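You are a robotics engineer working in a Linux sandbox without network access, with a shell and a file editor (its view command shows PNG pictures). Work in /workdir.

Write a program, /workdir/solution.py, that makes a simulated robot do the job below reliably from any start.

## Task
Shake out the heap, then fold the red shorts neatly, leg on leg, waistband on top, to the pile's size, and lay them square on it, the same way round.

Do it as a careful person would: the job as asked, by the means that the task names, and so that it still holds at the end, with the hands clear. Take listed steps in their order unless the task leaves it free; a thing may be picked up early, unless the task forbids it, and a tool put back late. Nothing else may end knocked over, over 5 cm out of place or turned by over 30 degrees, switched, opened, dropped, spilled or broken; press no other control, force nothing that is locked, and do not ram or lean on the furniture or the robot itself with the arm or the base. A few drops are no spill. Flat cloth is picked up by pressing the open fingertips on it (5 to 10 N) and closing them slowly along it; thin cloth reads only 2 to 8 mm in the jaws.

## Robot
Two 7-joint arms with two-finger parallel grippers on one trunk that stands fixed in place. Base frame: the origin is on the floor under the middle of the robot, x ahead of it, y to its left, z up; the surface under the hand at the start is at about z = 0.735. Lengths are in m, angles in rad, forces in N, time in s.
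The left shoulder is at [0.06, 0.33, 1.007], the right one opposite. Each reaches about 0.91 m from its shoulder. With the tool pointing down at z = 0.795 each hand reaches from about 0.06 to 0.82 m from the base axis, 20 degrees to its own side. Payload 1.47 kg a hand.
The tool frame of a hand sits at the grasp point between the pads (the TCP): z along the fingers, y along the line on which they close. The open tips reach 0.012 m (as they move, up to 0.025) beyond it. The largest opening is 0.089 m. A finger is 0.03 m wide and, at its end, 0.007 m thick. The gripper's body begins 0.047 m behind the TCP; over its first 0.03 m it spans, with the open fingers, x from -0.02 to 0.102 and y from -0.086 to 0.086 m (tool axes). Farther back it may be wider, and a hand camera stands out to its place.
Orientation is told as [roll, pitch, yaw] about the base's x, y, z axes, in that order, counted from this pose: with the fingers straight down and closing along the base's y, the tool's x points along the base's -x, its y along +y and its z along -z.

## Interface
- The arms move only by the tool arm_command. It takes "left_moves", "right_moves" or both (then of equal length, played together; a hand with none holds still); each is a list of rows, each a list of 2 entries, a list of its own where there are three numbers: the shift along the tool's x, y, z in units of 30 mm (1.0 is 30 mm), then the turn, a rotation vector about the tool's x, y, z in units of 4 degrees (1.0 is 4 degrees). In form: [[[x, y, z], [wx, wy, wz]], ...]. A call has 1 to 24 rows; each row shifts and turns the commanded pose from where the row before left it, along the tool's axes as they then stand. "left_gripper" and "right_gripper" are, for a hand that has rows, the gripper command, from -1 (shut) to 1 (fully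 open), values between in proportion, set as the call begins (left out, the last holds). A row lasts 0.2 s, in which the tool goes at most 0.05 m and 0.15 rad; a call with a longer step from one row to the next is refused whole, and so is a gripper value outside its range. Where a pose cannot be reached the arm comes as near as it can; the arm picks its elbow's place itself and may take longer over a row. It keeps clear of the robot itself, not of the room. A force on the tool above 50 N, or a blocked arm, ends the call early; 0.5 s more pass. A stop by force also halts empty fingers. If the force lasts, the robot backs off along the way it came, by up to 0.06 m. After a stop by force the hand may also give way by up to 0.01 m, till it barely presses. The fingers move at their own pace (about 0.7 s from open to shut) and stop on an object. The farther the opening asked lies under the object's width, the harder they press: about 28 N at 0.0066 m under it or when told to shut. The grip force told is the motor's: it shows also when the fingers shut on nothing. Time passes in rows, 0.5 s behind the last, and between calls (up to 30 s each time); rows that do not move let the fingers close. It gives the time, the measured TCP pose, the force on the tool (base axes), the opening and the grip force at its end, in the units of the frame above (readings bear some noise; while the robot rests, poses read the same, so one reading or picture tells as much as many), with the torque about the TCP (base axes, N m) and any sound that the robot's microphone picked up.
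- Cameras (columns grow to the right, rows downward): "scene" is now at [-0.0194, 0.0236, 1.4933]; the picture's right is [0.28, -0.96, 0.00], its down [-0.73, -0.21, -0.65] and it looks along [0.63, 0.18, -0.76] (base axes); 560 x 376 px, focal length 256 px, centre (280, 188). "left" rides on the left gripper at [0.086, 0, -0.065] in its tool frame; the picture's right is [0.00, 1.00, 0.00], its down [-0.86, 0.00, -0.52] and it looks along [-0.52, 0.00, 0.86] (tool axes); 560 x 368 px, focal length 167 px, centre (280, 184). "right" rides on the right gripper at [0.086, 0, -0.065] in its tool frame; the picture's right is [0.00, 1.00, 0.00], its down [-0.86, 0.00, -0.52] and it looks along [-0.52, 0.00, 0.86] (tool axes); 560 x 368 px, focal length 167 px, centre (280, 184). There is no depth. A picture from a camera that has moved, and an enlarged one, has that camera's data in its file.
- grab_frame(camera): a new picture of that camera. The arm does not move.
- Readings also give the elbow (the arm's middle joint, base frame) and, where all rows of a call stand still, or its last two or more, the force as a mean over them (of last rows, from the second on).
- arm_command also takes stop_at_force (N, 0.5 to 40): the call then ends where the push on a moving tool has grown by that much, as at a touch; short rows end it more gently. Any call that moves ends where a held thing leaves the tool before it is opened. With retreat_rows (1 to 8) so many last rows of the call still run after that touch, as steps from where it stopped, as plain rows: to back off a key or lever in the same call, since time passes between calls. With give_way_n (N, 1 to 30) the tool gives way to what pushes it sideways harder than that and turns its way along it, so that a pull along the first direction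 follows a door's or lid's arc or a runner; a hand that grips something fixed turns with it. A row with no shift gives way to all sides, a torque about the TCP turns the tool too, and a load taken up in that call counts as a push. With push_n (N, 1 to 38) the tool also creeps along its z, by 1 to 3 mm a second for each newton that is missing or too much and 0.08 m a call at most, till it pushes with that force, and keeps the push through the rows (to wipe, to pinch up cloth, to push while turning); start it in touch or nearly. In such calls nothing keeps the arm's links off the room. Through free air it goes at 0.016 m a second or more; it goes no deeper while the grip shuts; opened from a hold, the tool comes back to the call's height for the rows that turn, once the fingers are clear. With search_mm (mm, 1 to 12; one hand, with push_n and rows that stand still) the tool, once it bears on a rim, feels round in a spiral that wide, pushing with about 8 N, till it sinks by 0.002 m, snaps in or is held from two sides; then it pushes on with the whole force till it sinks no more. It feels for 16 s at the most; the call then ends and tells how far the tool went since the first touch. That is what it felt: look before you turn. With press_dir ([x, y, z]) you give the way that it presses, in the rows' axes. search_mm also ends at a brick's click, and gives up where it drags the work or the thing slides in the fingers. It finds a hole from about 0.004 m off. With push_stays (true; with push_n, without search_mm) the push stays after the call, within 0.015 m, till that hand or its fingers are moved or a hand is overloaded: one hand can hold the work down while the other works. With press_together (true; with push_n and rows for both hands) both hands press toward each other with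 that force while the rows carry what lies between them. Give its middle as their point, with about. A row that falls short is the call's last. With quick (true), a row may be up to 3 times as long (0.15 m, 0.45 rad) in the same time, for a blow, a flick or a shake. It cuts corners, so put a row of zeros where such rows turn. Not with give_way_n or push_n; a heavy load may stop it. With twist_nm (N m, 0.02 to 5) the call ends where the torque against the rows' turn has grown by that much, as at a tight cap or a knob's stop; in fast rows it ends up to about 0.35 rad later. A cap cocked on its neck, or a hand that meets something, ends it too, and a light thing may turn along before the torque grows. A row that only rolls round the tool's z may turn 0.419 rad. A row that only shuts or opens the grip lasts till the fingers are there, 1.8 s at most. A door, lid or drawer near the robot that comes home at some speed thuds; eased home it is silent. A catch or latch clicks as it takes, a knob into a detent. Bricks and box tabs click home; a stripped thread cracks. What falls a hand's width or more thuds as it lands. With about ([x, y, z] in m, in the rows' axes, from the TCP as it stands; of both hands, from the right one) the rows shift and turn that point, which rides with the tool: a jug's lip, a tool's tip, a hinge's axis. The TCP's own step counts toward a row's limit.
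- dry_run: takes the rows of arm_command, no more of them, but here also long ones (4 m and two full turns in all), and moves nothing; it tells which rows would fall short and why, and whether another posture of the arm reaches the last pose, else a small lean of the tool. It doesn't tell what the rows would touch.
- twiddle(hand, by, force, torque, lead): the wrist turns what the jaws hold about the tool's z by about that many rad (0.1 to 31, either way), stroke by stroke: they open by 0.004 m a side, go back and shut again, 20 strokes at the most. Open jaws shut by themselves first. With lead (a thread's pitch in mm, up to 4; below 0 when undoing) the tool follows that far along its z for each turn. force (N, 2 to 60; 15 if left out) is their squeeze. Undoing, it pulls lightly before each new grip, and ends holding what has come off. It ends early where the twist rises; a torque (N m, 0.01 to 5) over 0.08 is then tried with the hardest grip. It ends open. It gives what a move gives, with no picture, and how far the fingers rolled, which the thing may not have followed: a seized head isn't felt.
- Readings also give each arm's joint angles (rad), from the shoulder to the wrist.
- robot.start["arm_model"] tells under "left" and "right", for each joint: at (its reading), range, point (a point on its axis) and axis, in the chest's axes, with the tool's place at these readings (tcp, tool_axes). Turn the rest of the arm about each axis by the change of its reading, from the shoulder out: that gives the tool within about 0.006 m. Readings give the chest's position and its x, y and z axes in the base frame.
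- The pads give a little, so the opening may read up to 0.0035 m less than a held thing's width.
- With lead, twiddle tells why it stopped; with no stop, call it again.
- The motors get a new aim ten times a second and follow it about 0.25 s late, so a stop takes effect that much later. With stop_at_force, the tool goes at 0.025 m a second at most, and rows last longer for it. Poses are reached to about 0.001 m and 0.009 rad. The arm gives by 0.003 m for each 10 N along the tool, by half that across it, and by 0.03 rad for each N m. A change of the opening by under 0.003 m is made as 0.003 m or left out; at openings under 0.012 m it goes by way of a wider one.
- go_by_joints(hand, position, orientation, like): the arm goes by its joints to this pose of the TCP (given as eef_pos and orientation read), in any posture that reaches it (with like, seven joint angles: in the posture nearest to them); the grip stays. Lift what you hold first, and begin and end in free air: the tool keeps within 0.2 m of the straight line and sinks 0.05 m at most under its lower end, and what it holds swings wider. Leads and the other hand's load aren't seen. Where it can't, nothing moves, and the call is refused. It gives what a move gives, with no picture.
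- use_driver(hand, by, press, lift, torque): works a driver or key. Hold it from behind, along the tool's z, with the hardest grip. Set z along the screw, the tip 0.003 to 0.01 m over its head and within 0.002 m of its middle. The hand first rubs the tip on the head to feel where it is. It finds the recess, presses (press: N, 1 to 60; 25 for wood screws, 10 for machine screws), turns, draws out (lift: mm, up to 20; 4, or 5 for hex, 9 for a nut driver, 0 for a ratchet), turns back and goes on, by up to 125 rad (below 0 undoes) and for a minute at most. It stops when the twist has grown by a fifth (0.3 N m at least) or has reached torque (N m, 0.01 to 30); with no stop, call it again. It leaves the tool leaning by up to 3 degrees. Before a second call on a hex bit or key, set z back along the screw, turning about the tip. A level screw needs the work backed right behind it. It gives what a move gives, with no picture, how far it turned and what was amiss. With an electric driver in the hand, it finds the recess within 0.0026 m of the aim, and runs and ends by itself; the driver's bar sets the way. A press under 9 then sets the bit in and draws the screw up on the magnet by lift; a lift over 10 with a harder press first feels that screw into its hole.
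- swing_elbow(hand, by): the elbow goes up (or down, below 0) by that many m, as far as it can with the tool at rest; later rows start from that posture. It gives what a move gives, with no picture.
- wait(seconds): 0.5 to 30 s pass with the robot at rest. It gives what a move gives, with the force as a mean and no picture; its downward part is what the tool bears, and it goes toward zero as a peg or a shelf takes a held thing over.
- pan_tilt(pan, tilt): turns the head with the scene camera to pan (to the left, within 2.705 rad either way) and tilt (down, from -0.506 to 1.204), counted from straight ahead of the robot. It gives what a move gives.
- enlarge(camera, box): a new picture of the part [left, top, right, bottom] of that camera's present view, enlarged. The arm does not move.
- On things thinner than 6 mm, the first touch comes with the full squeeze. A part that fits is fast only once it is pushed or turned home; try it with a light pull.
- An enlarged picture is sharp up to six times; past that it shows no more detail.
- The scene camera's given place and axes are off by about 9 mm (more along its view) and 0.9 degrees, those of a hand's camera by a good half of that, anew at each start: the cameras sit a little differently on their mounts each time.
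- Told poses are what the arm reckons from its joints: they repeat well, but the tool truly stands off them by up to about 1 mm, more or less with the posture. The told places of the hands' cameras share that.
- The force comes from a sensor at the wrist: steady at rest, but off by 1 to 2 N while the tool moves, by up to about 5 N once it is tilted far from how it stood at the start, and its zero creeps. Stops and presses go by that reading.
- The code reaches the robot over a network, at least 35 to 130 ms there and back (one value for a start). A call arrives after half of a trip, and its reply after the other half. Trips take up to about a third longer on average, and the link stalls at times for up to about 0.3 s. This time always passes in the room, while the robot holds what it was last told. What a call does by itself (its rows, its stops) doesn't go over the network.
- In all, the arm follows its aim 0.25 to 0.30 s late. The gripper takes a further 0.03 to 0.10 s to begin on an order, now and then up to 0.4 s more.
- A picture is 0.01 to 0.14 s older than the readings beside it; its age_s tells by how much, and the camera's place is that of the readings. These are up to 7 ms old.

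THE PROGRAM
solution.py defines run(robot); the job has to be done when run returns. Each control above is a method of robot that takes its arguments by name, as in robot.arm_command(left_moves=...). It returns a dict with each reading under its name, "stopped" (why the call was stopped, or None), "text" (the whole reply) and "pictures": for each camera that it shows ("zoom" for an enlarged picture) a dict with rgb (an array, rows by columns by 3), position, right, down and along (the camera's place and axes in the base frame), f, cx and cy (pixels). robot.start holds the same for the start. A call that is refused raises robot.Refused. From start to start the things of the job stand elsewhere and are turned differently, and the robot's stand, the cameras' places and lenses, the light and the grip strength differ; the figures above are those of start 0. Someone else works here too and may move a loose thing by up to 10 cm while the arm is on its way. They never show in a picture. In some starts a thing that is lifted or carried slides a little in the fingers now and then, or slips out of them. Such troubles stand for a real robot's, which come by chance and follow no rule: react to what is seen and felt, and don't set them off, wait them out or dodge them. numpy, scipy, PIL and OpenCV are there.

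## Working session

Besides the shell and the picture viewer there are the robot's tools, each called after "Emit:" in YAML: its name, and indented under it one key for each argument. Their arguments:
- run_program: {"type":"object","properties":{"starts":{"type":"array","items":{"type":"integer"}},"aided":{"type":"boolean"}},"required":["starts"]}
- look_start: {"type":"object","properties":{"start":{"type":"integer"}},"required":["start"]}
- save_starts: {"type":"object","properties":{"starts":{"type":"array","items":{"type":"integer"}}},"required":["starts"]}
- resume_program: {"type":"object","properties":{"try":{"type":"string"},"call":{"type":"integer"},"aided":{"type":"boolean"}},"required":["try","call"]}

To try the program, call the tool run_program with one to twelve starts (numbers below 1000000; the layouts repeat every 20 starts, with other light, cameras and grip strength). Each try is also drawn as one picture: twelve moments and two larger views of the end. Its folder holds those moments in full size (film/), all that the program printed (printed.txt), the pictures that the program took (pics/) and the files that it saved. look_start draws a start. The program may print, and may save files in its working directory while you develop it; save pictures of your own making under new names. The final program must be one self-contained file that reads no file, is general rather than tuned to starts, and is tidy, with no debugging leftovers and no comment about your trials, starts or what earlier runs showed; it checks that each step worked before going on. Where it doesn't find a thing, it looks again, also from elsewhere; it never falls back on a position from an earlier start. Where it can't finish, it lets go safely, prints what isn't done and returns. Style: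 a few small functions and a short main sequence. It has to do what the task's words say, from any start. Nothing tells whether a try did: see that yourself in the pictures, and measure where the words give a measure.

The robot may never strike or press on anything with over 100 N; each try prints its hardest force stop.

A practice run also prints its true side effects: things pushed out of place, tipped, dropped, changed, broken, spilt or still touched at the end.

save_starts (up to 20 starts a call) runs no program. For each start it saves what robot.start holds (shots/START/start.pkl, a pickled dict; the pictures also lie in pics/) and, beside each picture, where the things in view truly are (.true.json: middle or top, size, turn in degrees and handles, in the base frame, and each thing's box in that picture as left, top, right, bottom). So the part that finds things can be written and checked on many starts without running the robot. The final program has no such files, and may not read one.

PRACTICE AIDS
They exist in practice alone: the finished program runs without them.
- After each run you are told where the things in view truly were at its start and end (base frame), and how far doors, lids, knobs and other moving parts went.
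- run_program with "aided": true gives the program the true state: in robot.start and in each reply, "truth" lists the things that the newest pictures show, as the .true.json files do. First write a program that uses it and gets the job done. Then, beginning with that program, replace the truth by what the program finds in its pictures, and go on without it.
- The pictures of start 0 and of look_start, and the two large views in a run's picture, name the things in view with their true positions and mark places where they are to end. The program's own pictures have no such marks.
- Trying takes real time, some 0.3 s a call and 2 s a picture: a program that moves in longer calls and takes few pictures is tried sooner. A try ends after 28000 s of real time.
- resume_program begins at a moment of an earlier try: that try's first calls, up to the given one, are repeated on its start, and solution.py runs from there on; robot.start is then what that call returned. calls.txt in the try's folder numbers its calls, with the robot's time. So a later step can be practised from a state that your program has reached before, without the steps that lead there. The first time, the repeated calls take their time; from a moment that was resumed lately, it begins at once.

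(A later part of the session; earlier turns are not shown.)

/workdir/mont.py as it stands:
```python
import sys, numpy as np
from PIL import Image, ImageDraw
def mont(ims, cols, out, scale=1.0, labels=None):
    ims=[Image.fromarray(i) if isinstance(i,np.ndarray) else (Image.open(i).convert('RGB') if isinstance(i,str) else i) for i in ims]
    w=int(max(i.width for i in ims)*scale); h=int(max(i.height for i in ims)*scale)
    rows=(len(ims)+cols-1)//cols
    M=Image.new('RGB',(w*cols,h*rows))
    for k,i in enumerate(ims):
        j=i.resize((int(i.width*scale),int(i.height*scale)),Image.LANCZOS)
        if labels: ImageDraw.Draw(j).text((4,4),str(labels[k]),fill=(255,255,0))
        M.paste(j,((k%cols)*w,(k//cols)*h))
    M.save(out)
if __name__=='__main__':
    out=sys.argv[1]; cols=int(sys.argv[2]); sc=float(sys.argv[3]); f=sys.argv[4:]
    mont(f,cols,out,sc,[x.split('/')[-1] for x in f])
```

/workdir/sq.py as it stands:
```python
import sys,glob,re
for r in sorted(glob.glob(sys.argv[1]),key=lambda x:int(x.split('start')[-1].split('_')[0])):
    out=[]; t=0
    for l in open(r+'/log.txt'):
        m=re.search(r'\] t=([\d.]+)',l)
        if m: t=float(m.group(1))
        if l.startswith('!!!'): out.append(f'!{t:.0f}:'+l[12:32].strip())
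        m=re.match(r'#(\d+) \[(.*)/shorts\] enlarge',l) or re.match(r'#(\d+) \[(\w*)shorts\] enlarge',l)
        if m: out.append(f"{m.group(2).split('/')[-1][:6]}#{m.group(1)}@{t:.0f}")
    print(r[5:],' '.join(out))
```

Emit:
run_program:
  starts: [0,4,5,8,9,15,18,19,1,12,13,7]
  aided: true

```text
start 0: the program ran to its end; ended at 328 s after 147 calls; force stops 0; side effects: none; picture: runs/014_start0/film.png
truly, at the start (base frame, m): red football shorts middle [0.581, 0.169, 0.768], its own corners (two of the hem, then the upper outer ends) [[0.53, 0.179, 0.736], [0.535, 0.061, 0.736], [0.644, 0.047, 0.739], [0.671, 0.197, 0.738]], the middle of its top edge [0.6, 0.092, 0.736], 18% lying open; folded red shorts middle [0.667, -0.266, 0.759], turned -79.0 degrees; folded red shorts middle [0.661, -0.261, 0.743], turned -81.0 degrees
truly, at the end (base frame, m): red football shorts middle [0.666, -0.278, 0.779], its own corners (two of the hem, then the upper outer ends) [[0.71, -0.402, 0.772], [0.763, -0.42, 0.749], [0.805, -0.303, 0.764], [0.794, -0.275, 0.805]], the middle of its top edge [0.757, -0.112, 0.773], 30% lying open
truly, parts that move: light switch rocker turns from -7 (shut) to 7 (open) degrees: 7 at the start, 7 to 7 on the way, 7 at the end
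returned at 328.4

start 4: the program ran to its end; ended at 275 s after 126 calls; force stops 0; side effects: none; picture: runs/014_start4/film.png
truly, at the start (base frame, m): red football shorts middle [0.531, 0.019, 0.768], its own corners (two of the hem, then the upper outer ends) [[0.48, 0.029, 0.736], [0.485, -0.089, 0.736], [0.594, -0.103, 0.739], [0.621, 0.046, 0.738]], the middle of its top edge [0.55, -0.058, 0.736], 18% lying open; folded red shorts middle [0.609, -0.428, 0.759], turned -99.0 degrees
truly, at the end (base frame, m): red football shorts middle [0.56, -0.404, 0.784], its own corners (two of the hem, then the upper outer ends) [[0.55, -0.572, 0.767], [0.62, -0.556, 0.769], [0.658, -0.451, 0.768], [0.702, -0.454, 0.782]], the middle of its top edge [0.704, -0.281, 0.783], 28% lying open; folded red shorts middle [0.609, -0.428, 0.759], turned -99.0 degrees; folded red shorts middle [0.605, -0.419, 0.743], turned -102.0 degrees
truly, parts that move: light switch rocker turns from -7 (shut) to 7 (open) degrees: 7 at the start, 7 to 7 on the way, 7 at the end
returned at 275.0

start 5: the program ran to its end; ended at 302 s after 137 calls; force stops 0; side effects: none; picture: runs/014_start5/film.png
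truly, at the start (base frame, m): red football shorts middle [0.581, 0.069, 0.768], its own corners (two of the hem, then the upper outer ends) [[0.53, 0.079, 0.736], [0.535, -0.039, 0.736], [0.644, -0.053, 0.739], [0.671, 0.097, 0.738]], the middle of its top edge [0.6, -0.008, 0.736], 18% lying open; folded red shorts middle [0.607, -0.381, 0.759], turned -93.0 degrees; folded red shorts middle [0.599, -0.379, 0.743], turned -95.0 degrees
truly, at the end (base frame, m): red football shorts middle [0.595, -0.371, 0.779], its own corners (two of the hem, then the upper outer ends) [[0.612, -0.526, 0.768], [0.666, -0.542, 0.763], [0.725, -0.399, 0.768], [0.693, -0.417, 0.805]], the middle of its top edge [0.727, -0.237, 0.791], 30% lying open; folded red shorts middle [0.607, -0.381, 0.759], turned -93.0 degrees; folded red shorts middle [0.599, -0.379, 0.743], turned -95.0 degrees
truly, parts that move: light switch rocker turns from -7 (shut) to 7 (open) degrees: 7 at the start, 7 to 7 on the way, 7 at the end
returned at 302.1

start 8: the program ran to its end; ended at 238 s after 116 calls; force stops 0; side effects: none; picture: runs/014_start8/film.png
truly, at the start (base frame, m): red football shorts middle [0.529, 0.151, 0.768], its own corners (two of the hem, then the upper outer ends) [[0.58, 0.141, 0.736], [0.575, 0.259, 0.736], [0.466, 0.273, 0.739], [0.439, 0.124, 0.738]], the middle of its top edge [0.51, 0.228, 0.736], 18% lying open; folded red shorts middle [0.591, -0.164, 0.759], turned -86.0 degrees; folded red shorts middle [0.584, -0.163, 0.743], turned -89.0 degrees
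truly, at the end (base frame, m): red football shorts middle [0.581, -0.158, 0.779], its own corners (two of the hem, then the upper outer ends) [[0.63, -0.318, 0.765], [0.681, -0.316, 0.755], [0.722, -0.187, 0.769], [0.721, -0.138, 0.796]], the middle of its top edge [0.682, -0.001, 0.769], 31% lying open
truly, parts that move: light switch rocker turns from -7 (shut) to 7 (open) degrees: 7 at the start, 7 to 7 on the way, 7 at the end
returned at 238.1

start 9: the program ran to its end; ended at 340 s after 135 calls; force stops 0; side effects: shorts is still touched; picture: runs/014_start9/film.png
truly, at the start (base frame, m): red football shorts middle [0.529, 0.151, 0.768], its own corners (two of the hem, then the upper outer ends) [[0.58, 0.141, 0.736], [0.575, 0.259, 0.736], [0.466, 0.273, 0.739], [0.439, 0.124, 0.738]], the middle of its top edge [0.51, 0.228, 0.736], 18% lying open; folded red shorts middle [0.498, -0.283, 0.759], turned -92.0 degrees; folded red shorts middle [0.489, -0.282, 0.743], turned -94.0 degrees
truly, at the end (base frame, m): red football shorts middle [0.394, 0.218, 0.752], its own corners (two of the hem, then the upper outer ends) [[0.338, -0.102, 0.783], [0.321, 0.427, 0.779], [0.344, 0.464, 0.762], [0.361, 0.231, 0.736]], the middle of its top edge [0.438, 0.37, 0.74], 30% lying open; folded red shorts middle [0.498, -0.283, 0.759], turned -92.0 degrees; folded red shorts middle [0.489, -0.282, 0.743], turned -94.0 degrees
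truly, parts that move: light switch rocker turns from -7 (shut) to 7 (open) degrees: 7 at the start, 7 to 7 on the way, 7 at the end
time limit

start 15: the program ran to its end; ended at 271 s after 127 calls; force stops 0; side effects: none; picture: runs/014_start15/film.png
truly, at the start (base frame, m): red football shorts middle [0.529, 0.051, 0.768], its own corners (two of the hem, then the upper outer ends) [[0.58, 0.042, 0.736], [0.575, 0.159, 0.736], [0.466, 0.173, 0.739], [0.439, 0.024, 0.738]], the middle of its top edge [0.51, 0.128, 0.736], 18% lying open; folded red shorts middle [0.621, -0.307, 0.759], turned -99.0 degrees; folded red shorts middle [0.617, -0.299, 0.743], turned -102.0 degrees
truly, at the end (base frame, m): red football shorts middle [0.647, -0.258, 0.781], its own corners (two of the hem, then the upper outer ends) [[0.652, -0.465, 0.771], [0.686, -0.158, 0.768], [0.79, -0.276, 0.765], [0.724, -0.34, 0.808]], the middle of its top edge [0.75, -0.149, 0.805], 34% lying open
truly, parts that move: light switch rocker turns from -7 (shut) to 7 (open) degrees: 7 at the start, 7 to 7 on the way, 7 at the end
returned at 270.4

start 18: the program ran to its end; ended at 318 s after 145 calls; force stops 0; side effects: none; picture: runs/014_start18/film.png
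truly, at the start (base frame, m): red football shorts middle [0.531, 0.119, 0.768], its own corners (two of the hem, then the upper outer ends) [[0.48, 0.129, 0.736], [0.485, 0.011, 0.736], [0.594, -0.003, 0.739], [0.621, 0.146, 0.738]], the middle of its top edge [0.55, 0.042, 0.736], 18% lying open; folded red shorts middle [0.621, -0.339, 0.759], turned -85.0 degrees; folded red shorts middle [0.614, -0.338, 0.743], turned -88.0 degrees
truly, at the end (base frame, m): red football shorts middle [0.609, -0.333, 0.778], its own corners (two of the hem, then the upper outer ends) [[0.707, -0.483, 0.759], [0.665, -0.498, 0.761], [0.724, -0.355, 0.806], [0.741, -0.35, 0.777]], the middle of its top edge [0.731, -0.183, 0.776], 32% lying open
truly, parts that move: light switch rocker turns from -7 (shut) to 7 (open) degrees: 7 at the start, 7 to 7 on the way, 7 at the end
returned at 318.2

start 19: the program ran to its end; ended at 341 s after 149 calls; force stops 0; side effects: shorts is still touched; picture: runs/014_start19/film.png
truly, at the start (base frame, m): red football shorts middle [0.531, 0.119, 0.768], its own corners (two of the hem, then the upper outer ends) [[0.48, 0.129, 0.736], [0.485, 0.011, 0.736], [0.594, -0.003, 0.739], [0.621, 0.146, 0.738]], the middle of its top edge [0.55, 0.042, 0.736], 18% lying open; folded red shorts middle [0.614, -0.271, 0.759], turned -88.0 degrees; folded red shorts middle [0.607, -0.272, 0.743], turned -91.0 degrees
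truly, at the end (base frame, m): red football shorts middle [0.429, 0.117, 1.004], its own corners (two of the hem, then the upper outer ends) [[0.365, 0.337, 0.877], [0.394, 0.331, 0.849], [0.514, -0.09, 0.953], [0.453, -0.09, 0.955]], the middle of its top edge [0.473, -0.094, 1.136], 13% lying open; folded red shorts middle [0.614, -0.271, 0.759], turned -88.0 degrees
truly, parts that move: light switch rocker turns from -7 (shut) to 7 (open) degrees: 7 at the start, 7 to 7 on the way, 7 at the end
solution.py:267: RuntimeWarning: Mean of empty slice.
  return tip, bearing(cloth[np.linalg.norm(cloth - tip, axis=1) < 0.06].mean(0) - tip)
  ret = um.true_divide(
Starting over: the fingers missed the cloth
time limit

start 1: the program ran to its end; ended at 285 s after 129 calls; force stops 0; side effects: none; picture: runs/014_start1/film.png
truly, at the start (base frame, m): red football shorts middle [0.529, 0.051, 0.768], its own corners (two of the hem, then the upper outer ends) [[0.58, 0.042, 0.736], [0.575, 0.159, 0.736], [0.466, 0.173, 0.739], [0.439, 0.024, 0.738]], the middle of its top edge [0.51, 0.128, 0.736], 18% lying open; folded red shorts middle [0.579, -0.278, 0.759], turned -83.0 degrees; folded red shorts middle [0.572, -0.276, 0.743], turned -86.0 degrees
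truly, at the end (base frame, m): red football shorts middle [0.569, -0.27, 0.779], its own corners (two of the hem, then the upper outer ends) [[0.637, -0.41, 0.768], [0.662, -0.406, 0.775], [0.719, -0.294, 0.78], [0.7, -0.287, 0.791]], the middle of its top edge [0.676, -0.114, 0.783], 30% lying open
truly, parts that move: light switch rocker turns from -7 (shut) to 7 (open) degrees: 7 at the start, 7 to 7 on the way, 7 at the end
returned at 284.7

start 12: the program ran to its end; ended at 284 s after 128 calls; force stops 0; side effects: none; picture: runs/014_start12/film.png
truly, at the start (base frame, m): red football shorts middle [0.529, 0.051, 0.768], its own corners (two of the hem, then the upper outer ends) [[0.58, 0.042, 0.736], [0.575, 0.159, 0.736], [0.466, 0.173, 0.739], [0.439, 0.024, 0.738]], the middle of its top edge [0.51, 0.128, 0.736], 18% lying open; folded red shorts middle [0.592, -0.368, 0.759], turned -70.0 degrees; folded red shorts middle [0.58, -0.358, 0.743], turned -73.0 degrees
truly, at the end (base frame, m): red football shorts middle [0.584, -0.367, 0.779], its own corners (two of the hem, then the upper outer ends) [[0.656, -0.48, 0.768], [0.715, -0.487, 0.767], [0.733, -0.332, 0.765], [0.719, -0.358, 0.79]], the middle of its top edge [0.645, -0.188, 0.79], 30% lying open; folded red shorts middle [0.592, -0.368, 0.759], turned -70.0 degrees; folded red shorts middle [0.58, -0.358, 0.743], turned -73.0 degrees
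truly, parts that move: light switch rocker turns from -7 (shut) to 7 (open) degrees: 7 at the start, 7 to 7 on the way, 7 at the end
returned at 283.7

start 13: the program ran to its end; ended at 265 s after 127 calls; force stops 0; side effects: none; picture: runs/014_start13/film.png
truly, at the start (base frame, m): red football shorts middle [0.529, 0.051, 0.768], its own corners (two of the hem, then the upper outer ends) [[0.58, 0.042, 0.736], [0.575, 0.159, 0.736], [0.466, 0.173, 0.739], [0.439, 0.024, 0.738]], the middle of its top edge [0.51, 0.128, 0.736], 18% lying open; folded red shorts middle [0.552, -0.335, 0.759], turned -69.0 degrees; folded red shorts middle [0.539, -0.325, 0.743], turned -72.0 degrees
truly, at the end (base frame, m): red football shorts middle [0.542, -0.333, 0.779], its own corners (two of the hem, then the upper outer ends) [[0.626, -0.452, 0.768], [0.679, -0.439, 0.757], [0.696, -0.317, 0.777], [0.648, -0.313, 0.797]], the middle of its top edge [0.607, -0.171, 0.789], 30% lying open; folded red shorts middle [0.552, -0.335, 0.759], turned -69.0 degrees; folded red shorts middle [0.539, -0.325, 0.743], turned -72.0 degrees
returned at 265.3

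start 7: the program ran to its end; ended at 341 s after 145 calls; force stops 0; side effects: shorts is still touched; picture: runs/014_start7/film.png
truly, at the start (base frame, m): red football shorts middle [0.431, 0.019, 0.768], its own corners (two of the hem, then the upper outer ends) [[0.38, 0.029, 0.736], [0.385, -0.089, 0.736], [0.494, -0.103, 0.739], [0.521, 0.046, 0.738]], the middle of its top edge [0.45, -0.058, 0.736], 18% lying open; folded red shorts middle [0.463, -0.397, 0.759], turned -99.0 degrees; folded red shorts middle [0.458, -0.388, 0.743], turned -101.0 degrees
truly, at the end (base frame, m): red football shorts middle [0.501, 0.04, 0.743], its own corners (two of the hem, then the upper outer ends) [[0.316, 0.234, 0.75], [0.335, 0.235, 0.736], [0.5, -0.163, 0.736], [0.495, -0.186, 0.775]], the middle of its top edge [0.671, -0.161, 0.75], 48% lying open; folded red shorts middle [0.463, -0.397, 0.759], turned -99.0 degrees; towel middle [0.697, 0.418, 0.753], its own corners [[0.735, 0.457, 0.736], [0.778, 0.349, 0.736], [0.717, 0.304, 0.736], [0.624, 0.479, 0.736]], 30% lying open; folded red shorts middle [0.458, -0.388, 0.743], turned -101.0 degrees
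truly, parts that move: light switch rocker turns from -7 (shut) to 7 (open) degrees: 7 at the start, 7 to 7 on the way, 7 at the end
time limit
```

```bash
cd /workdir; python3 cal.py 'runs/014*'; python3 sq.py 'runs/014*'; python3 pf.py 4 0.775 $(for s in 0 4 5 8 15 18 1 12 13; do ls runs/014_start$s/look*_pile.pkl | tail -1; done)
```

```text
start0 mask v -49/276 u 236 | final v 22/328 u 14/267 top 0.812 | L 39/25 lean [0.35 0.42] R 261/24 [-0.07  0.37] end -25/-27 | dv 32/12 du 7
start1 mask v -47/287 u 238 | final v 8/297 u 5/276 top 0.803 | L 36/25 lean [0.31 0.39] R 247/20 [-0.09  0.26] end -24/-29 | dv 19/-26 du 13
start4 mask v -40/290 u 237 | final v -5/310 u -14/235 top 0.821 | L 25/28 lean [0.41 0.44] R 237/24 [-0.07  0.29] end -24/-27 | dv 10/-5 du -30
start5 mask v -46/288 u 237 | final v 2/316 u -2/258 top 0.813 | L 33/23 lean [0.38 0.43] R 245/22 [-0.09  0.29] end -27/-28 | dv 15/-5 du -2
start8 mask v -44/286 u 237 | final v -9/316 u 10/270 top 0.803 | L 29/26 lean [0.24 0.29] R 264/23 [-0.04  0.23] end -24/-27 | dv 6/1 du 8
start12 mask v -54/274 u 237 | final v 7/312 u 14/284 top 0.805 | L 43/24 lean [0.4  0.45] R 249/24 [-0.05  0.43] end -26/-26 | dv 18/-5 du 22
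start13 mask v -48/282 u 237 | final v 10/305 u 21/280 top 0.809 | L 33/24 lean [0.4  0.45] R 257/23 [-0.09  0.4 ] end -26/-27 | dv 25/-11 du 19
start15 mask v -42/290 u 238 | final v -18/323 u 26/301 top 0.811 | L 29/26 lean [0.35 0.39] R 241/22 [-0.03  0.25] end -23/-27 | dv -5/5 du 37
start18 mask v -45/289 u 238 | final v 13/321 u 9/262 top 0.806 | L 31/25 lean [0.37 0.42] R 252/21 [-0.08  0.32] end -26/-27 | dv 27/0 du 0
014_start0 grasp_#17@21 drag_o#23@42 drag_o#32@65 shake_#41@90 drag_o#53@120 drag_o#62@143 shake_#71@167 draw_n#73@169 shake_#85@203 pinch_#94@219 fold_l#103@232 folded#121@271
014_start1 grasp_#17@21 drag_o#23@40 drag_o#32@62 shake_#41@88 draw_n#43@89 shake_#53@116 draw_n#55@117 shake_#67@150 pinch_#76@166 fold_l#85@183 folded#103@221
014_start4 grasp_#17@21 drag_o#23@45 drag_o#32@67 shake_#41@90 draw_n#43@91 shake_#53@121 draw_n#55@123 shake_#65@148 pinch_#74@167 fold_l#82@177 folded#100@216
014_start5 grasp_#17@22 drag_o#23@44 drag_o#32@66 shake_#41@92 drag_o#53@126 shake_#62@148 draw_n#64@149 shake_#76@179 pinch_#85@196 fold_l#94@208 folded#112@245
014_start7 grasp_#17@21 drag_o#23@40 drag_o#32@62 shake_#41@86 drag_o#52@116 shake_#61@143 drag_o#73@178 shake_#82@200 shake_#92@226 shake_#105@264 pinch_#114@280 fold_l#123@292 folded#142@333
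014_start8 grasp_#17@23 drag_o#23@45 drag_o#32@66 shake_#41@88 draw_n#43@89 shake_#53@113 pinch_#62@129 fold_l#71@142 folded#89@181
014_start9 grasp_#17@22 drag_o#23@44 drag_o#32@67 shake_#41@90 drag_o#52@119 drag_o#61@141 shake_#70@164 drag_o#82@197 drag_o#91@218 shake_#100@241 drag_o#113@282 drag_o#122@307 shake_#131@331
014_start12 grasp_#17@23 drag_o#23@42 drag_o#32@65 shake_#41@88 draw_n#43@90 shake_#53@117 draw_n#55@119 shake_#67@149 pinch_#76@167 fold_l#83@178 folded#101@218
014_start13 grasp_#17@22 drag_o#23@40 drag_o#32@61 shake_#41@84 draw_n#43@86 shake_#53@115 draw_n#55@116 shake_#67@147 pinch_#76@164 fold_l#83@172 folded#100@210
014_start15 grasp_#17@21 drag_o#23@40 drag_o#32@61 shake_#41@85 draw_n#43@86 shake_#53@115 draw_n#55@116 shake_#67@148 pinch_#76@164 fold_l#83@173 folded#101@211
014_start18 grasp_#17@21 drag_o#23@42 drag_o#32@65 shake_#41@93 drag_o#52@122 shake_#61@144 draw_n#63@145 shake_#73@172 draw_n#75@173 shake_#85@197 pinch_#94@214 fold_l#103@227 folded#120@263
014_start19 grasp_#16@18 drag_o#22@35 drag_o#31@56 shake_#40@78 drag_o#52@109 drag_o#61@130 shake_#70@157 !174:the fingers missed t grasp_#84@197 drag_o#90@214 drag_o#99@235 shake_#108@261 draw_n#110@262 shake_#120@287 pinch_#129@304 fold_l#138@316
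```

View /workdir/view/a.png

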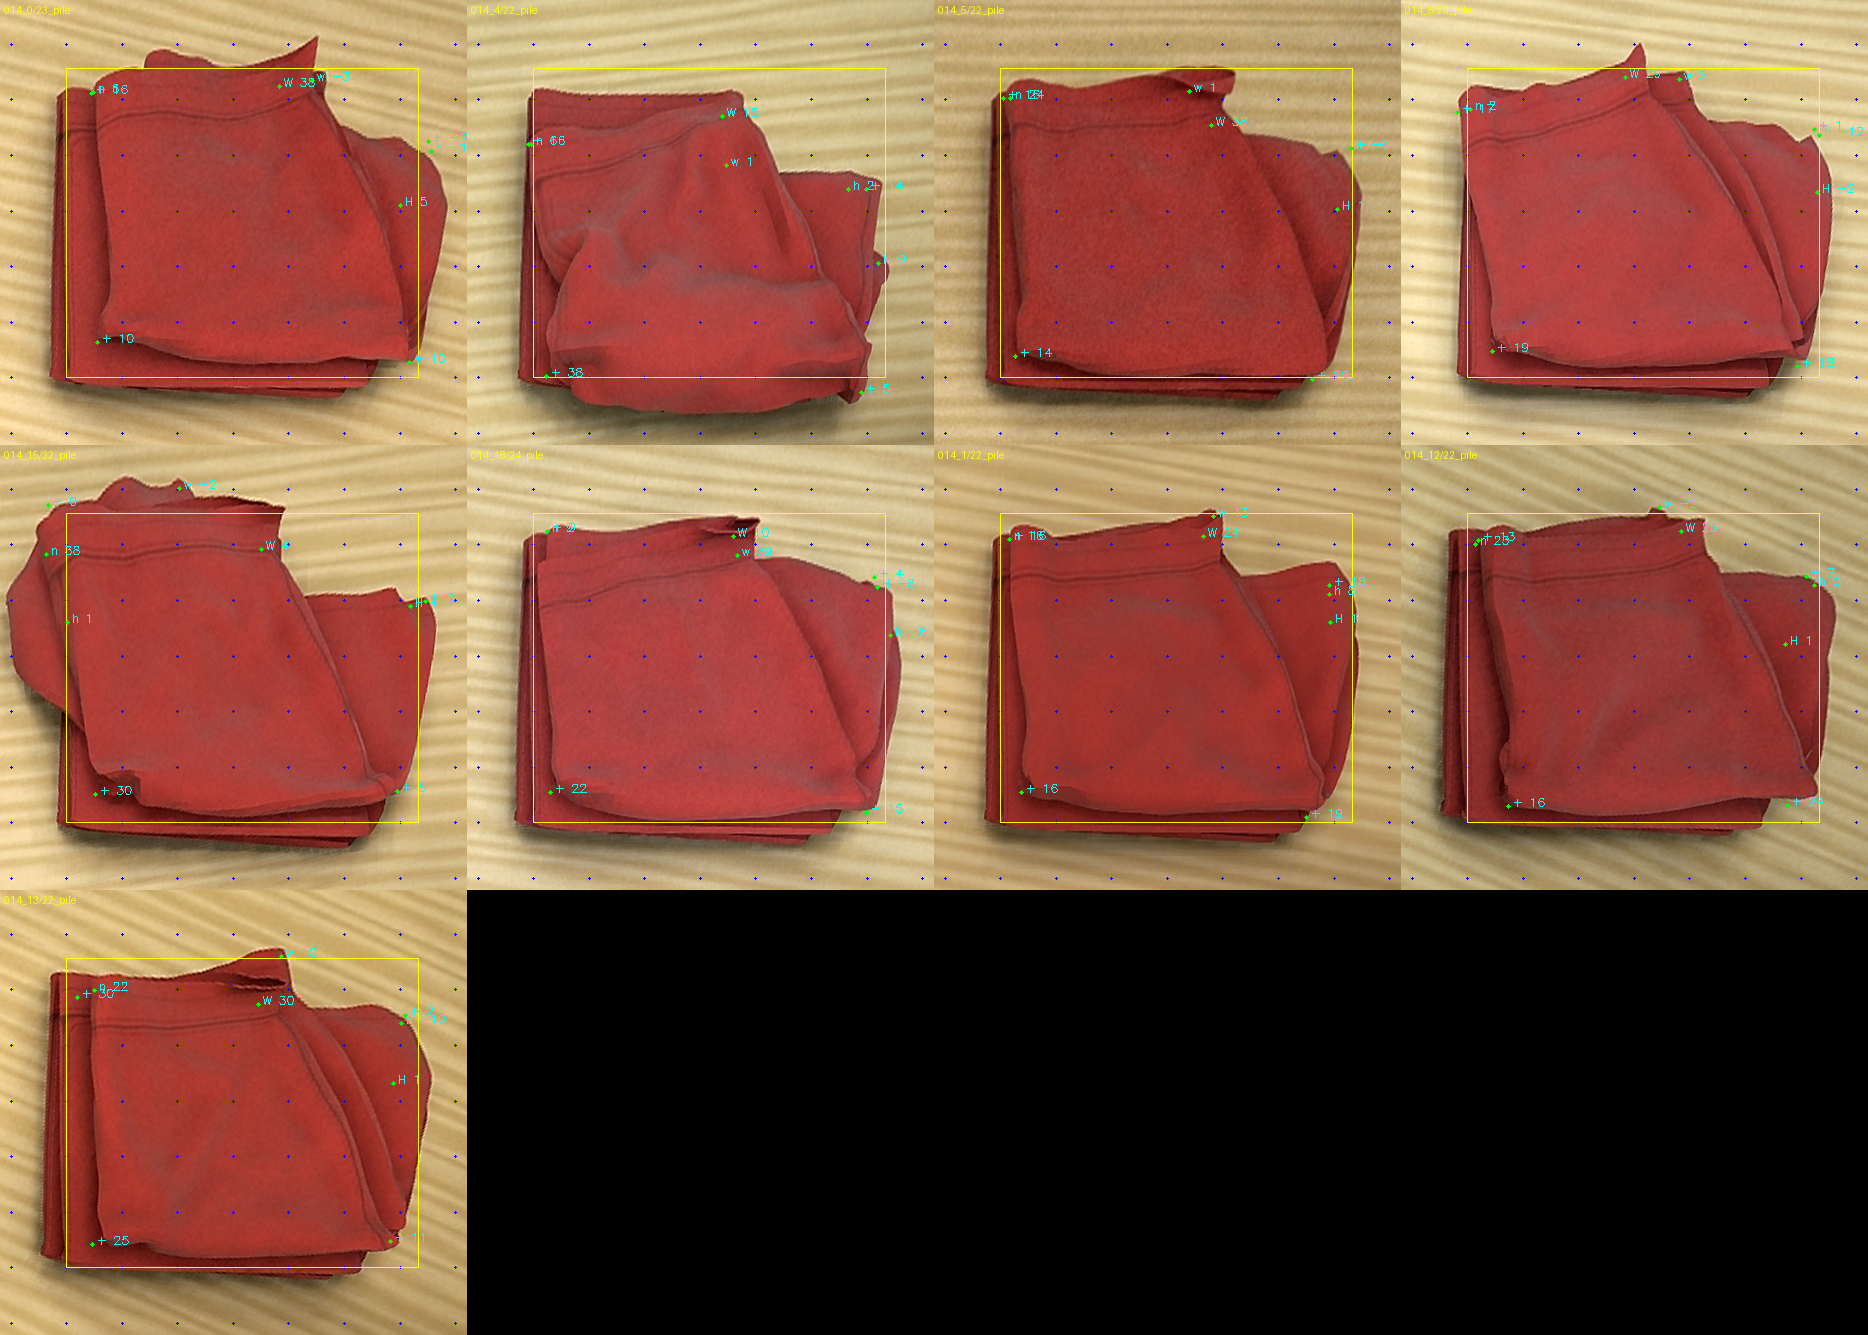

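```bash
cd /workdir && python3 st.py 'runs/014_start4' ; python3 st.py 'runs/014_start15'; python3 st.py 'runs/014_start1'; python3 wp.py 'runs/014*'; cat sl.py big.py
```

```text
014_start4 4 {'waist': 0.06, 'cross': 0.4, 'side': 0.022, 'lean': 0.05, 'open': 1.0}
  folded_piece           w=210 H( 291,-186, -18) h( 248,-196, -14) w( 127, 236, -28) W( 126, 246,  12) n( -37, 232,  -6) box v -45..298 u -223..246 top 0.783 op 0.0577 0.0577
  x_pinch_in_line_pinch  w=210 H( 274,-170, -21) h( 232,-181, -19) w( 145, 234, -33) W( 141, 232,   5) n( -21, 230,  -9) box v -29..283 u -191..233 top 0.781 op 0.0057 0.0083
  x_fold_onto_pile_shake w=209 H( 281, -39,-196) h( 250,  -6,-223) w( 147,  -4,-263) W( 136,  42,-254) n(  21,  93,-221) box v -22..276 u -44..89 top 1.092 op 0.0052 0.0068
  x_fold_onto_pile_stay  w=213 H( 281, -29,-182) h( 250,  10,-208) w( 142,  12,-242) W( 128,  56,-227) n(  40, 109,-192) box v -11..277 u -33..107 top 1.073 op 0.0052 0.0065
  x_release_let_go       w=212 H( 283,  81, -43) h( 255, 147, -41) w( 145, 166, -42) W( 141, 210, -30) n( -31, 183, -27) box v -34..271 u -35..182 top 0.826 op 0.0307 0.0304
  FINAL(pile frame)      w=200 H( 310, 103,   0) h( 283, 170,   2) w( 174, 191,   1) W( 170, 235,  15) n(  -2, 210,  16) box v -5..299 u -14..210 top 0.821 op 0.0577 0.0577
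014_start15 15 {'waist': 0.06, 'cross': 0.4, 'side': 0.022, 'lean': 0.05, 'open': 1.0}
  folded_piece           w=211 H( 287,-190, -14) h( 273,-205, -14) w( 139, 247, -20) W( 123, 230,   6) n( -39, 228, -23) box v -44..293 u -224..248 top 0.77 op 0.0581 0.0576
  x_pinch_in_line_pinch  w=211 H( 271,-171, -15) h( 251,-198, -14) w( 140, 242, -21) W( 127, 213,   2) n( -37, 218, -27) box v -42..279 u -199..243 top 0.777 op 0.0053 0.0097
  x_fold_onto_pile_shake w=204 H( 260, -27,-210) h(  87, -61,-348) w(  65,  54,-292) W( 114,  83,-229) n( -45,  74,-210) box v -49..277 u -67..81 top 1.087 op 0.0053 0.0084
  x_fold_onto_pile_stay  w=213 H( 274,  -1,-200) h( -29, -76,-278) w(  63,  59,-273) W( 111,  83,-207) n(  -7, 128,-180) box v -68..290 u -82..48 top 1.069 op 0.0048 0.004
  x_release_let_go       w=212 H( 278, 173, -37) h( -30, 153, -40) w(  68, 276, -43) W( 143, 222,   0) n( -50, 214,  -3) box v -50..291 u 1..258 top 0.811 op 0.0304 0.0312
  FINAL(pile frame)      w=200 H( 310, 194,   4) h(   1, 180,   1) w( 101, 301,  -2) W( 175, 246,  41) n( -18, 242,  38) box v -17..323 u 26..285 top 0.811 op 0.0576 0.0581
014_start1 1 {'waist': 0.06, 'cross': 0.4, 'side': 0.022, 'lean': 0.05, 'open': 1.0}
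  folded_piece           w=212 H( 276,-195, -16) h( 266,-207, -21) w( 134, 254, -18) W( 127, 244,  -4) n( -47, 234, -16) box v -47..285 u -219..254 top 0.766 op 0.0584 0.0576
  x_pinch_in_line_pinch  w=211 H( 253,-178, -18) h( 242,-189, -19) w( 146, 243, -22) W( 138, 229,  -9) n( -37, 229, -20) box v -37..261 u -184..243 top 0.782 op 0.0048 0.0077
  x_fold_onto_pile_shake w=206 H( 242, -33,-204) h( 236, -15,-219) w( 137,  19,-271) W( 130,  39,-242) n(   0,  93,-225) box v -18..250 u -34..100 top 1.089 op 0.0048 0.0064
  x_fold_onto_pile_stay  w=212 H( 264, -21,-201) h( 254,  -2,-214) w( 146,  22,-263) W( 137,  43,-232) n(   8,  98,-216) box v -14..279 u -23..106 top 1.063 op 0.0048 0.0061
  x_release_let_go       w=211 H( 257, 161, -41) h( 256, 186, -34) w( 150, 254, -29) W( 142, 236, -18) n( -33, 229, -27) box v -33..256 u 2..229 top 0.803 op 0.0307 0.0312
  FINAL(pile frame)      w=200 H( 297, 180,   1) h( 296, 206,   8) w( 191, 276,  13) W( 182, 258,  24) n(   8, 255,  16) box v 8..296 u 5..255 top 0.803 op 0.0576 0.0584
"""montage of the logged looks: sl.py cols scale globs..."""
import sys,glob,pickle,numpy as np,cv2,geo
from mont import mont
def onplane(c,uv,z):
    uv=np.asarray(uv,float); d=c['along']+(uv[...,:1]-c['cx'])/c['f']*c['right']+(uv[...,1:]-c['cy'])/c['f']*c['down']
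    return c['position']+d*((z-c['position'][2])/d[...,2:])
def crop(d,res=0.0025,pile=False):
    s=d['scene']; box=(s['near']-0.08,s['near']+0.64,s['pile_left']-0.12,s['pile_left']+0.86); z=0.74
    if pile:
        c=s['pile_corner']; box=(c[0]-0.14,c[0]+0.40,c[1]-0.48,c[1]+0.255); res=res*0.75; z=0.767
    o=geo.top(d['cam'],*box,res,z=z,grid=0.1)
    t=[t for t in d['truth'] if 'football' in t['name']]
    if t:
        for n,p in zip(['H','h','w','W','n'],t[0]['own_corners']+[t[0]['neck']]):
            q=onplane(d['cam'],geo.project(d['cam'],p),z)
            u=(int((box[3]-q[1])/res),int((box[1]-q[0])/res)); cv2.circle(o,u,2,(0,255,0),-1); cv2.putText(o,n,(u[0]+4,u[1]),0,0.5,(0,255,255),1)
    return o
if __name__=='__main__':
    f=[x for a in sys.argv[3:] for x in sorted(glob.glob(a))]
    if not any('pile' in a for a in sys.argv[3:]): f=[x for x in f if not(('01_pile' in x) or 'grasp_heap' in x)]
    mont([crop(pickle.load(open(x,'rb')),pile=x.endswith('_pile.pkl')) for x in f],int(sys.argv[1]),'view/a.png',float(sys.argv[2]),[x[9:-4].replace('start','').replace('look','') for x in f])
import pickle,sys,glob,geo,numpy as np,cv2
from mont import mont
from sl import onplane
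ims=[];lab=[]
cols=int(sys.argv[1]); res=float(sys.argv[2]); half=float(sys.argv[3])
for f in [x for a in sys.argv[4:] for x in sorted(glob.glob(a))]:
    d=pickle.load(open(f,'rb')); t=[t for t in d['truth'] if 'football' in t['name']]
    if not t: continue
    t=t[0]; P=np.array(t['own_corners']+[t['neck']]); c=np.mean(t['corners'],0); z=0.742 if c[2]<0.76 else 0.775
    box=(c[0]-half,c[0]+half,c[1]-half,c[1]+half)
    o=geo.top(d['cam'],*box,res,z=z,grid=0.05); o=np.clip((o.astype(float)-15)*1.5,0,255).astype(np.uint8)
    for n,p in zip('HhwWn',P):
        q=onplane(d['cam'],geo.project(d['cam'],p),z); u=(int((box[3]-q[1])/res),int((box[1]-q[0])/res)); cv2.circle(o,u,2,(0,255,0),-1); cv2.putText(o,n,(u[0]+4,u[1]),0,0.5,(0,255,255),1)
    ims.append(o); lab.append(f[5:-4].replace('start','').replace('look','')+f" open {t['lies_open']} top {t['top_z']}")
mont(ims,cols,'view/a.png',1.0,lab)
```

View /workdir/view/a.png

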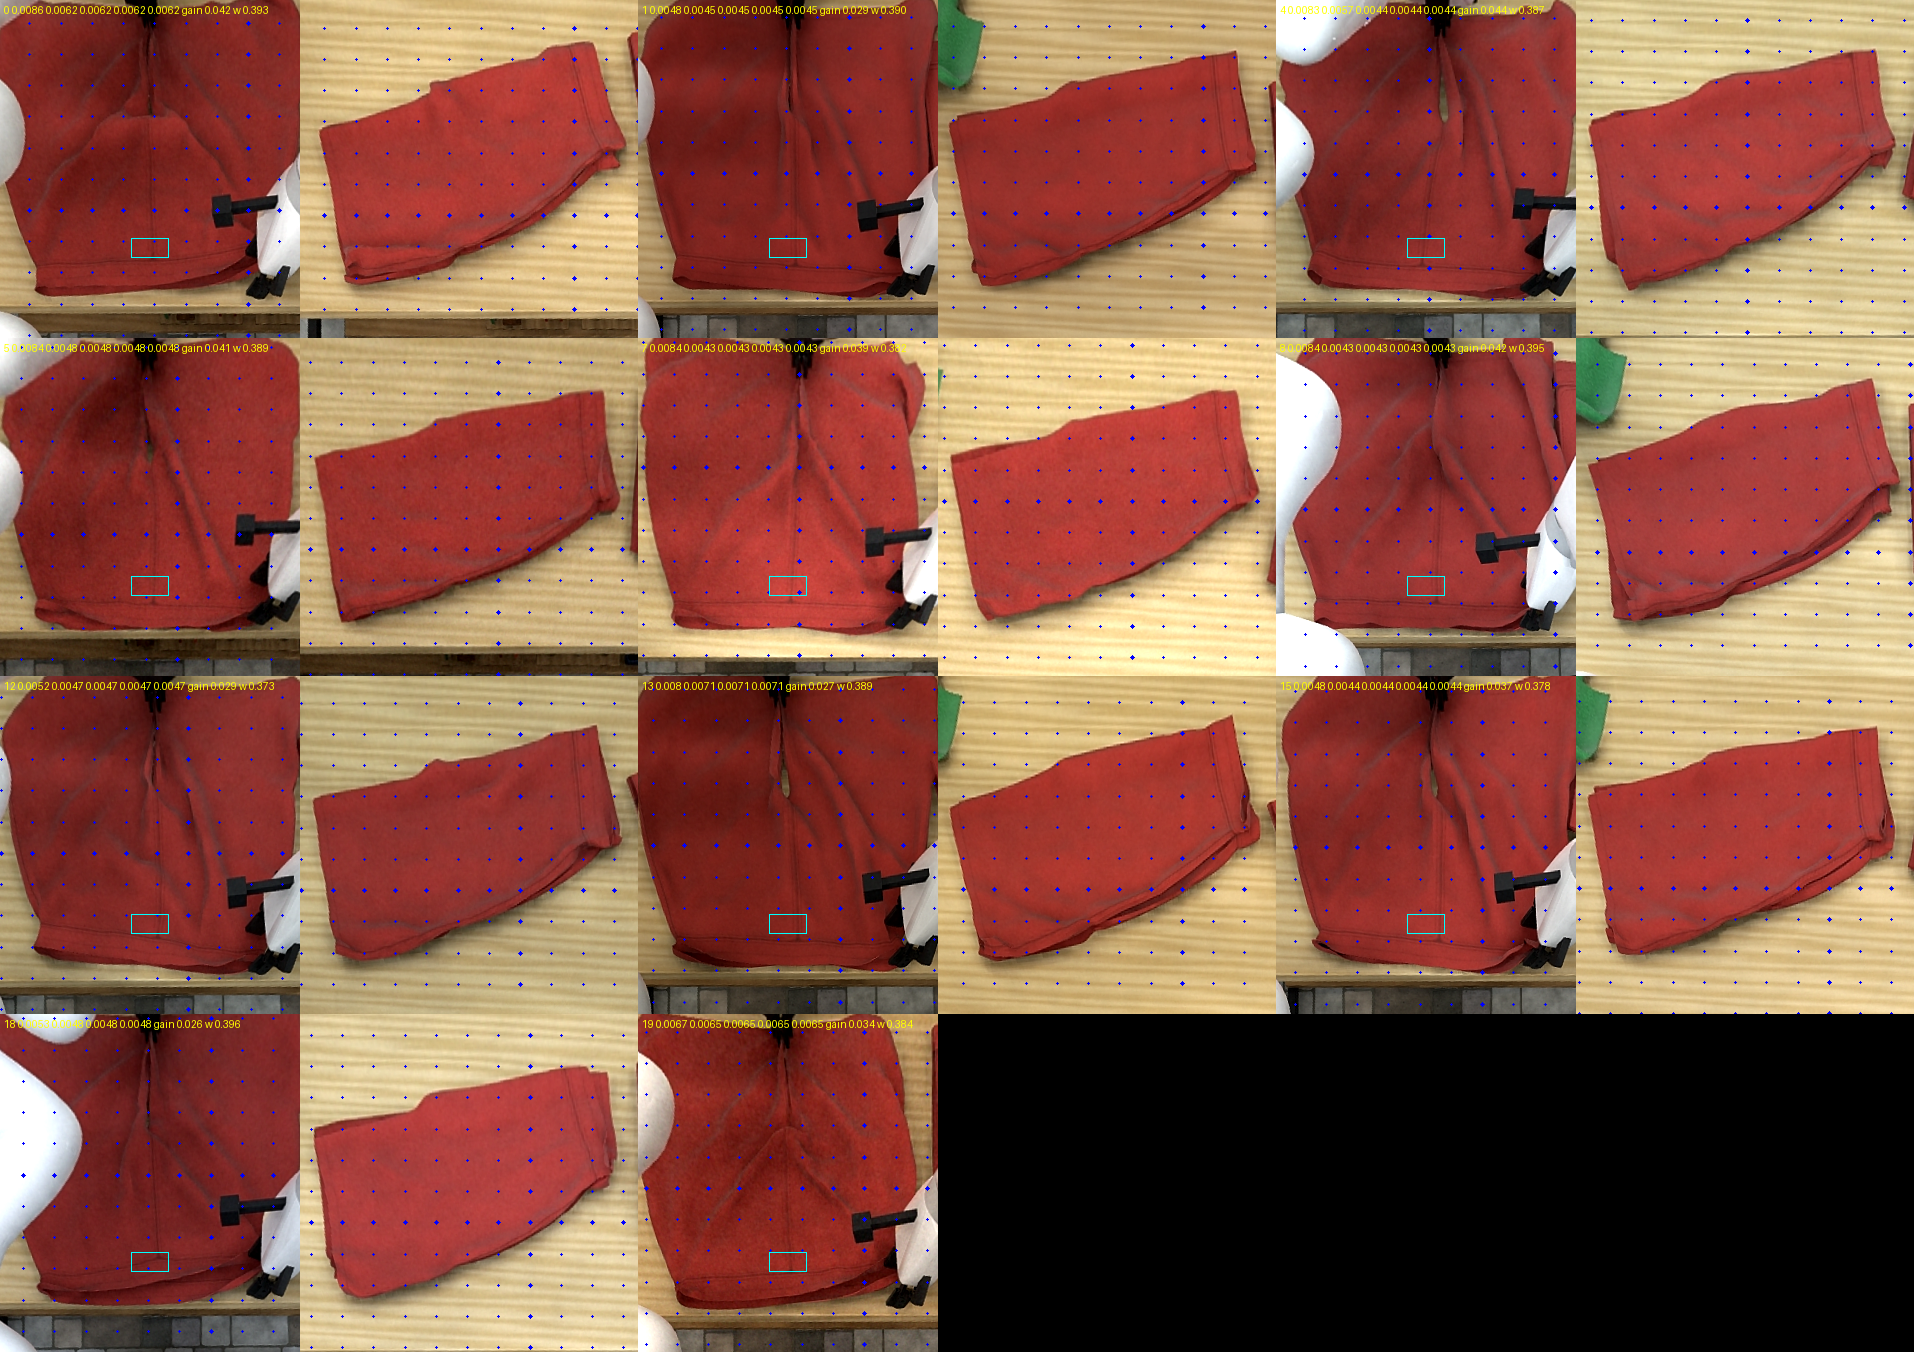

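```bash
cd /workdir && for s in 4 5 12 0; do echo == $s; sed -n '/fold_onto_pile.lift_and_turn/,$p' runs/014_start$s/log.txt | grep "^#" | grep "l:" | head -8| cut -c1-260 ; done
```

```text
== 4
#114 [fold_onto_pile/lift_and_turn/move] t=252.2 w=2841 l:[0.63, -0.088, 1.087, -1.775, 0.34, -0.371] F=[0.1, -0.5, -1.7] op=0.0052 r:[0.592, -0.294, 1.08, 1.362, 0.442, 0.228] F=[0.7, 1.4, -0.9] op=0.0068 
#115 [fold_onto_pile/shake] t=254.5 w=2877 l:[0.63, -0.089, 1.087, -1.777, 0.341, -0.372] F=[0.4, -0.7, -1.2] op=0.0052 r:[0.592, -0.294, 1.08, 1.362, 0.442, 0.228] F=[0.3, 1.7, -0.7] op=0.0068 
#117 [fold_onto_pile/move] t=257.2 w=2922 l:[0.668, -0.304, 1.056, -1.775, 0.953, -0.871] F=[0.4, -1.4, -2.6] op=0.0052 r:[0.63, -0.514, 1.058, 1.362, 0.702, -0.071] F=[1.4, 1.4, -1.5] op=0.0065 
#118 [fold_onto_pile/stay] t=259.2 w=2944 l:[0.668, -0.304, 1.056, -1.773, 0.954, -0.869] F=[0.2, -1.3, -2.3] op=0.0052 r:[0.63, -0.514, 1.058, 1.362, 0.702, -0.071] F=[1.3, 1.4, -1.5] op=0.0065 
#120 [fold_onto_pile/move] t=263.3 w=3039 l:[0.519, -0.28, 0.81, -1.773, 0.375, -0.475] F=[0.6, -0.4, 0.8] op=0.0047 r:[0.483, -0.488, 0.812, 1.363, 0.299, 0.025] F=[2.3, 1.0, 4.3] op=0.0068 
#121 [release/let_go/stay] t=264.8 w=3074 l:[0.52, -0.279, 0.81, -1.773, 0.375, -0.475] F=[0.4, -0.1, 0.5] op=0.0307 r:[0.483, -0.488, 0.812, 1.364, 0.294, 0.025] F=[0.5, 0.1, 0.4] op=0.0304 
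#123 [fold_onto_pile/release/move] t=266.7 w=3107 l:[0.469, -0.271, 0.858, -1.773, 0.375, -0.475] F=[0.6, -0.2, -0.2] op=0.0307 r:[0.433, -0.48, 0.86, 1.362, 0.288, 0.024] F=[0.6, 0.3, -0.1] op=0.0304 
#124 [fold_onto_pile/release/park/move] t=272.0 w=3116 l:[0.401, 0.63, 1.024, 0.002, -0.002, -0.002] F=[0.3, 0.5, 0.0] op=0.0577 r:[0.4, -0.63, 1.02, -0.002, 0.005, -0.0] F=[0.0, -0.2, -0.1] op=0.0577 
== 5
#125 [fold_onto_pile/lift_and_turn/move] t=280.5 w=3315 l:[0.649, -0.045, 1.086, -1.648, 0.382, -0.322] F=[0.1, -0.4, -0.8] op=0.006 r:[0.641, -0.25, 1.08, 1.476, 0.404, 0.272] F=[-0.2, 0.3, -1.1] op=0.006 
#126 [fold_onto_pile/shake] t=282.7 w=3340 l:[0.649, -0.046, 1.086, -1.652, 0.384, -0.317] F=[0.3, -0.5, -0.6] op=0.006 r:[0.641, -0.25, 1.081, 1.476, 0.404, 0.272] F=[0.0, 0.2, -1.3] op=0.006 
#128 [fold_onto_pile/move] t=285.4 w=3377 l:[0.712, -0.26, 1.057, -1.646, 1.01, -0.791] F=[-0.5, -1.2, -1.1] op=0.0056 r:[0.703, -0.471, 1.057, 1.481, 0.705, 0.021] F=[0.0, 1.0, -0.5] op=0.0048 
#129 [fold_onto_pile/stay] t=286.6 w=3390 l:[0.712, -0.26, 1.058, -1.645, 1.01, -0.789] F=[-0.1, -1.3, -0.7] op=0.0056 r:[0.703, -0.47, 1.057, 1.481, 0.705, 0.021] F=[0.1, 1.3, -0.7] op=0.0048 
#131 [fold_onto_pile/move] t=291.1 w=3456 l:[0.498, -0.25, 0.809, -1.651, 0.414, -0.398] F=[1.1, -0.2, 1.1] op=0.0052 r:[0.486, -0.461, 0.811, 1.474, 0.291, 0.075] F=[1.7, 1.0, 1.3] op=0.0048 
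#132 [release/let_go/stay] t=292.2 w=3471 l:[0.498, -0.25, 0.809, -1.651, 0.414, -0.398] F=[0.2, -0.2, 0.7] op=0.0312 r:[0.486, -0.461, 0.811, 1.474, 0.291, 0.075] F=[-0.2, 0.2, 0.0] op=0.0308 
#134 [fold_onto_pile/release/move] t=294.1 w=3487 l:[0.448, -0.248, 0.858, -1.651, 0.414, -0.398] F=[-0.1, -0.6, 0.9] op=0.0312 r:[0.436, -0.459, 0.86, 1.474, 0.291, 0.075] F=[-0.1, 0.0, -0.1] op=0.0308 
#135 [fold_onto_pile/release/park/move] t=299.1 w=3493 l:[0.399, 0.631, 1.019, 0.002, 0.005, -0.005] F=[0.3, -0.3, 0.3] op=0.058 r:[0.4, -0.631, 1.02, 0.002, -0.001, 0.002] F=[-0.1, 0.1, -0.3] op=0.058 
== 12
#115 [fold_onto_pile/lift_and_turn/move] t=257.9 w=2890 l:[0.626, 0.015, 1.083, -1.427, 0.338, -0.275] F=[0.8, 0.3, -1.8] op=0.006 r:[0.656, -0.182, 1.075, 1.713, 0.298, 0.361] F=[-1.0, 0.8, -0.6] op=0.0047 
#116 [fold_onto_pile/lift_and_turn/move] t=259.9 w=2918 l:[0.613, -0.01, 1.087, -1.255, 0.477, -0.146] F=[0.0, 0.1, -1.9] op=0.006 r:[0.681, -0.198, 1.087, 1.889, 0.271, 0.418] F=[-1.2, 0.6, -0.6] op=0.0047 
#117 [fold_onto_pile/shake] t=262.2 w=2949 l:[0.613, -0.011, 1.087, -1.255, 0.477, -0.146] F=[0.0, 0.3, -1.9] op=0.006 r:[0.68, -0.197, 1.088, 1.889, 0.277, 0.415] F=[-1.1, 0.7, -0.5] op=0.0047 
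#119 [fold_onto_pile/move] t=265.2 w=3011 l:[0.686, -0.212, 1.056, -1.257, 0.942, -0.291] F=[0.4, 0.0, -2.5] op=0.006 r:[0.756, -0.407, 1.057, 1.893, 0.643, 0.289] F=[-1.7, 0.9, -0.1] op=0.0047 
#120 [fold_onto_pile/stay] t=267.2 w=3042 l:[0.686, -0.212, 1.056, -1.257, 0.942, -0.291] F=[0.5, -0.2, -2.6] op=0.006 r:[0.755, -0.408, 1.057, 1.893, 0.643, 0.289] F=[-1.6, 0.8, -0.1] op=0.0047 
#122 [fold_onto_pile/move] t=271.1 w=3114 l:[0.445, -0.299, 0.809, -1.253, 0.559, -0.223] F=[1.1, 0.2, -0.5] op=0.006 r:[0.515, -0.492, 0.81, 1.886, 0.392, 0.2] F=[0.1, 0.8, 1.4] op=0.0047 
#123 [release/let_go/stay] t=272.3 w=3136 l:[0.445, -0.299, 0.809, -1.251, 0.56, -0.221] F=[0.1, 0.1, -0.7] op=0.0307 r:[0.515, -0.492, 0.81, 1.886, 0.39, 0.2] F=[-0.9, 0.3, 0.3] op=0.0307 
#125 [fold_onto_pile/release/move] t=274.3 w=3156 l:[0.398, -0.316, 0.858, -1.251, 0.56, -0.221] F=[0.1, 0.2, -0.8] op=0.0307 r:[0.468, -0.51, 0.86, 1.886, 0.39, 0.2] F=[-0.8, 0.2, 0.5] op=0.0307 
== 0
#134 [fold_onto_pile/lift_and_turn/move] t=303.8 w=3436 l:[0.681, 0.116, 1.078, -1.613, 0.217, -0.415] F=[0.0, 0.2, -1.6] op=0.0027 r:[0.668, -0.099, 1.072, 1.475, 0.355, 0.307] F=[-0.2, -0.2, -1.4] op=0.0062 
#135 [fold_onto_pile/lift_and_turn/move] t=306.2 w=3457 l:[0.67, 0.081, 1.088, -1.37, 0.45, -0.218] F=[-0.1, -0.3, -1.3] op=0.0027 r:[0.712, -0.13, 1.087, 1.719, 0.335, 0.366] F=[-0.3, -0.9, -1.0] op=0.0062 
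#136 [fold_onto_pile/shake] t=309.3 w=3483 l:[0.67, 0.082, 1.088, -1.37, 0.45, -0.218] F=[-0.2, -0.3, -1.3] op=0.0027 r:[0.712, -0.13, 1.087, 1.718, 0.335, 0.368] F=[-0.5, -0.9, -1.1] op=0.0062 
#138 [fold_onto_pile/move] t=311.4 w=3506 l:[0.784, -0.122, 1.057, -1.367, 1.007, -0.374] F=[0.3, -0.3, -1.3] op=0.0027 r:[0.824, -0.34, 1.056, 1.726, 0.68, 0.187] F=[-0.4, -0.2, -0.3] op=0.0059 
#139 [fold_onto_pile/stay] t=312.6 w=3515 l:[0.783, -0.122, 1.056, -1.368, 1.005, -0.374] F=[0.0, -0.7, -1.7] op=0.0027 r:[0.825, -0.34, 1.057, 1.723, 0.68, 0.186] F=[-0.5, -0.4, -0.5] op=0.0059 
#141 [fold_onto_pile/move] t=316.4 w=3554 l:[0.533, -0.17, 0.81, -1.369, 0.48, -0.266] F=[1.2, -0.7, 0.4] op=0.0027 r:[0.574, -0.389, 0.81, 1.724, 0.362, 0.144] F=[1.3, 0.9, 2.1] op=0.0062 
#142 [release/let_go/stay] t=317.5 w=3563 l:[0.532, -0.171, 0.809, -1.369, 0.48, -0.267] F=[-0.1, 0.3, 0.0] op=0.0308 r:[0.574, -0.389, 0.809, 1.713, 0.353, 0.141] F=[-0.4, -0.8, 0.3] op=0.0312 
#144 [fold_onto_pile/release/move] t=319.4 w=3573 l:[0.483, -0.18, 0.86, -1.37, 0.478, -0.267] F=[-0.2, 0.2, -0.1] op=0.0308 r:[0.524, -0.399, 0.859, 1.713, 0.355, 0.142] F=[-0.2, -1.0, 0.1] op=0.0312 
```

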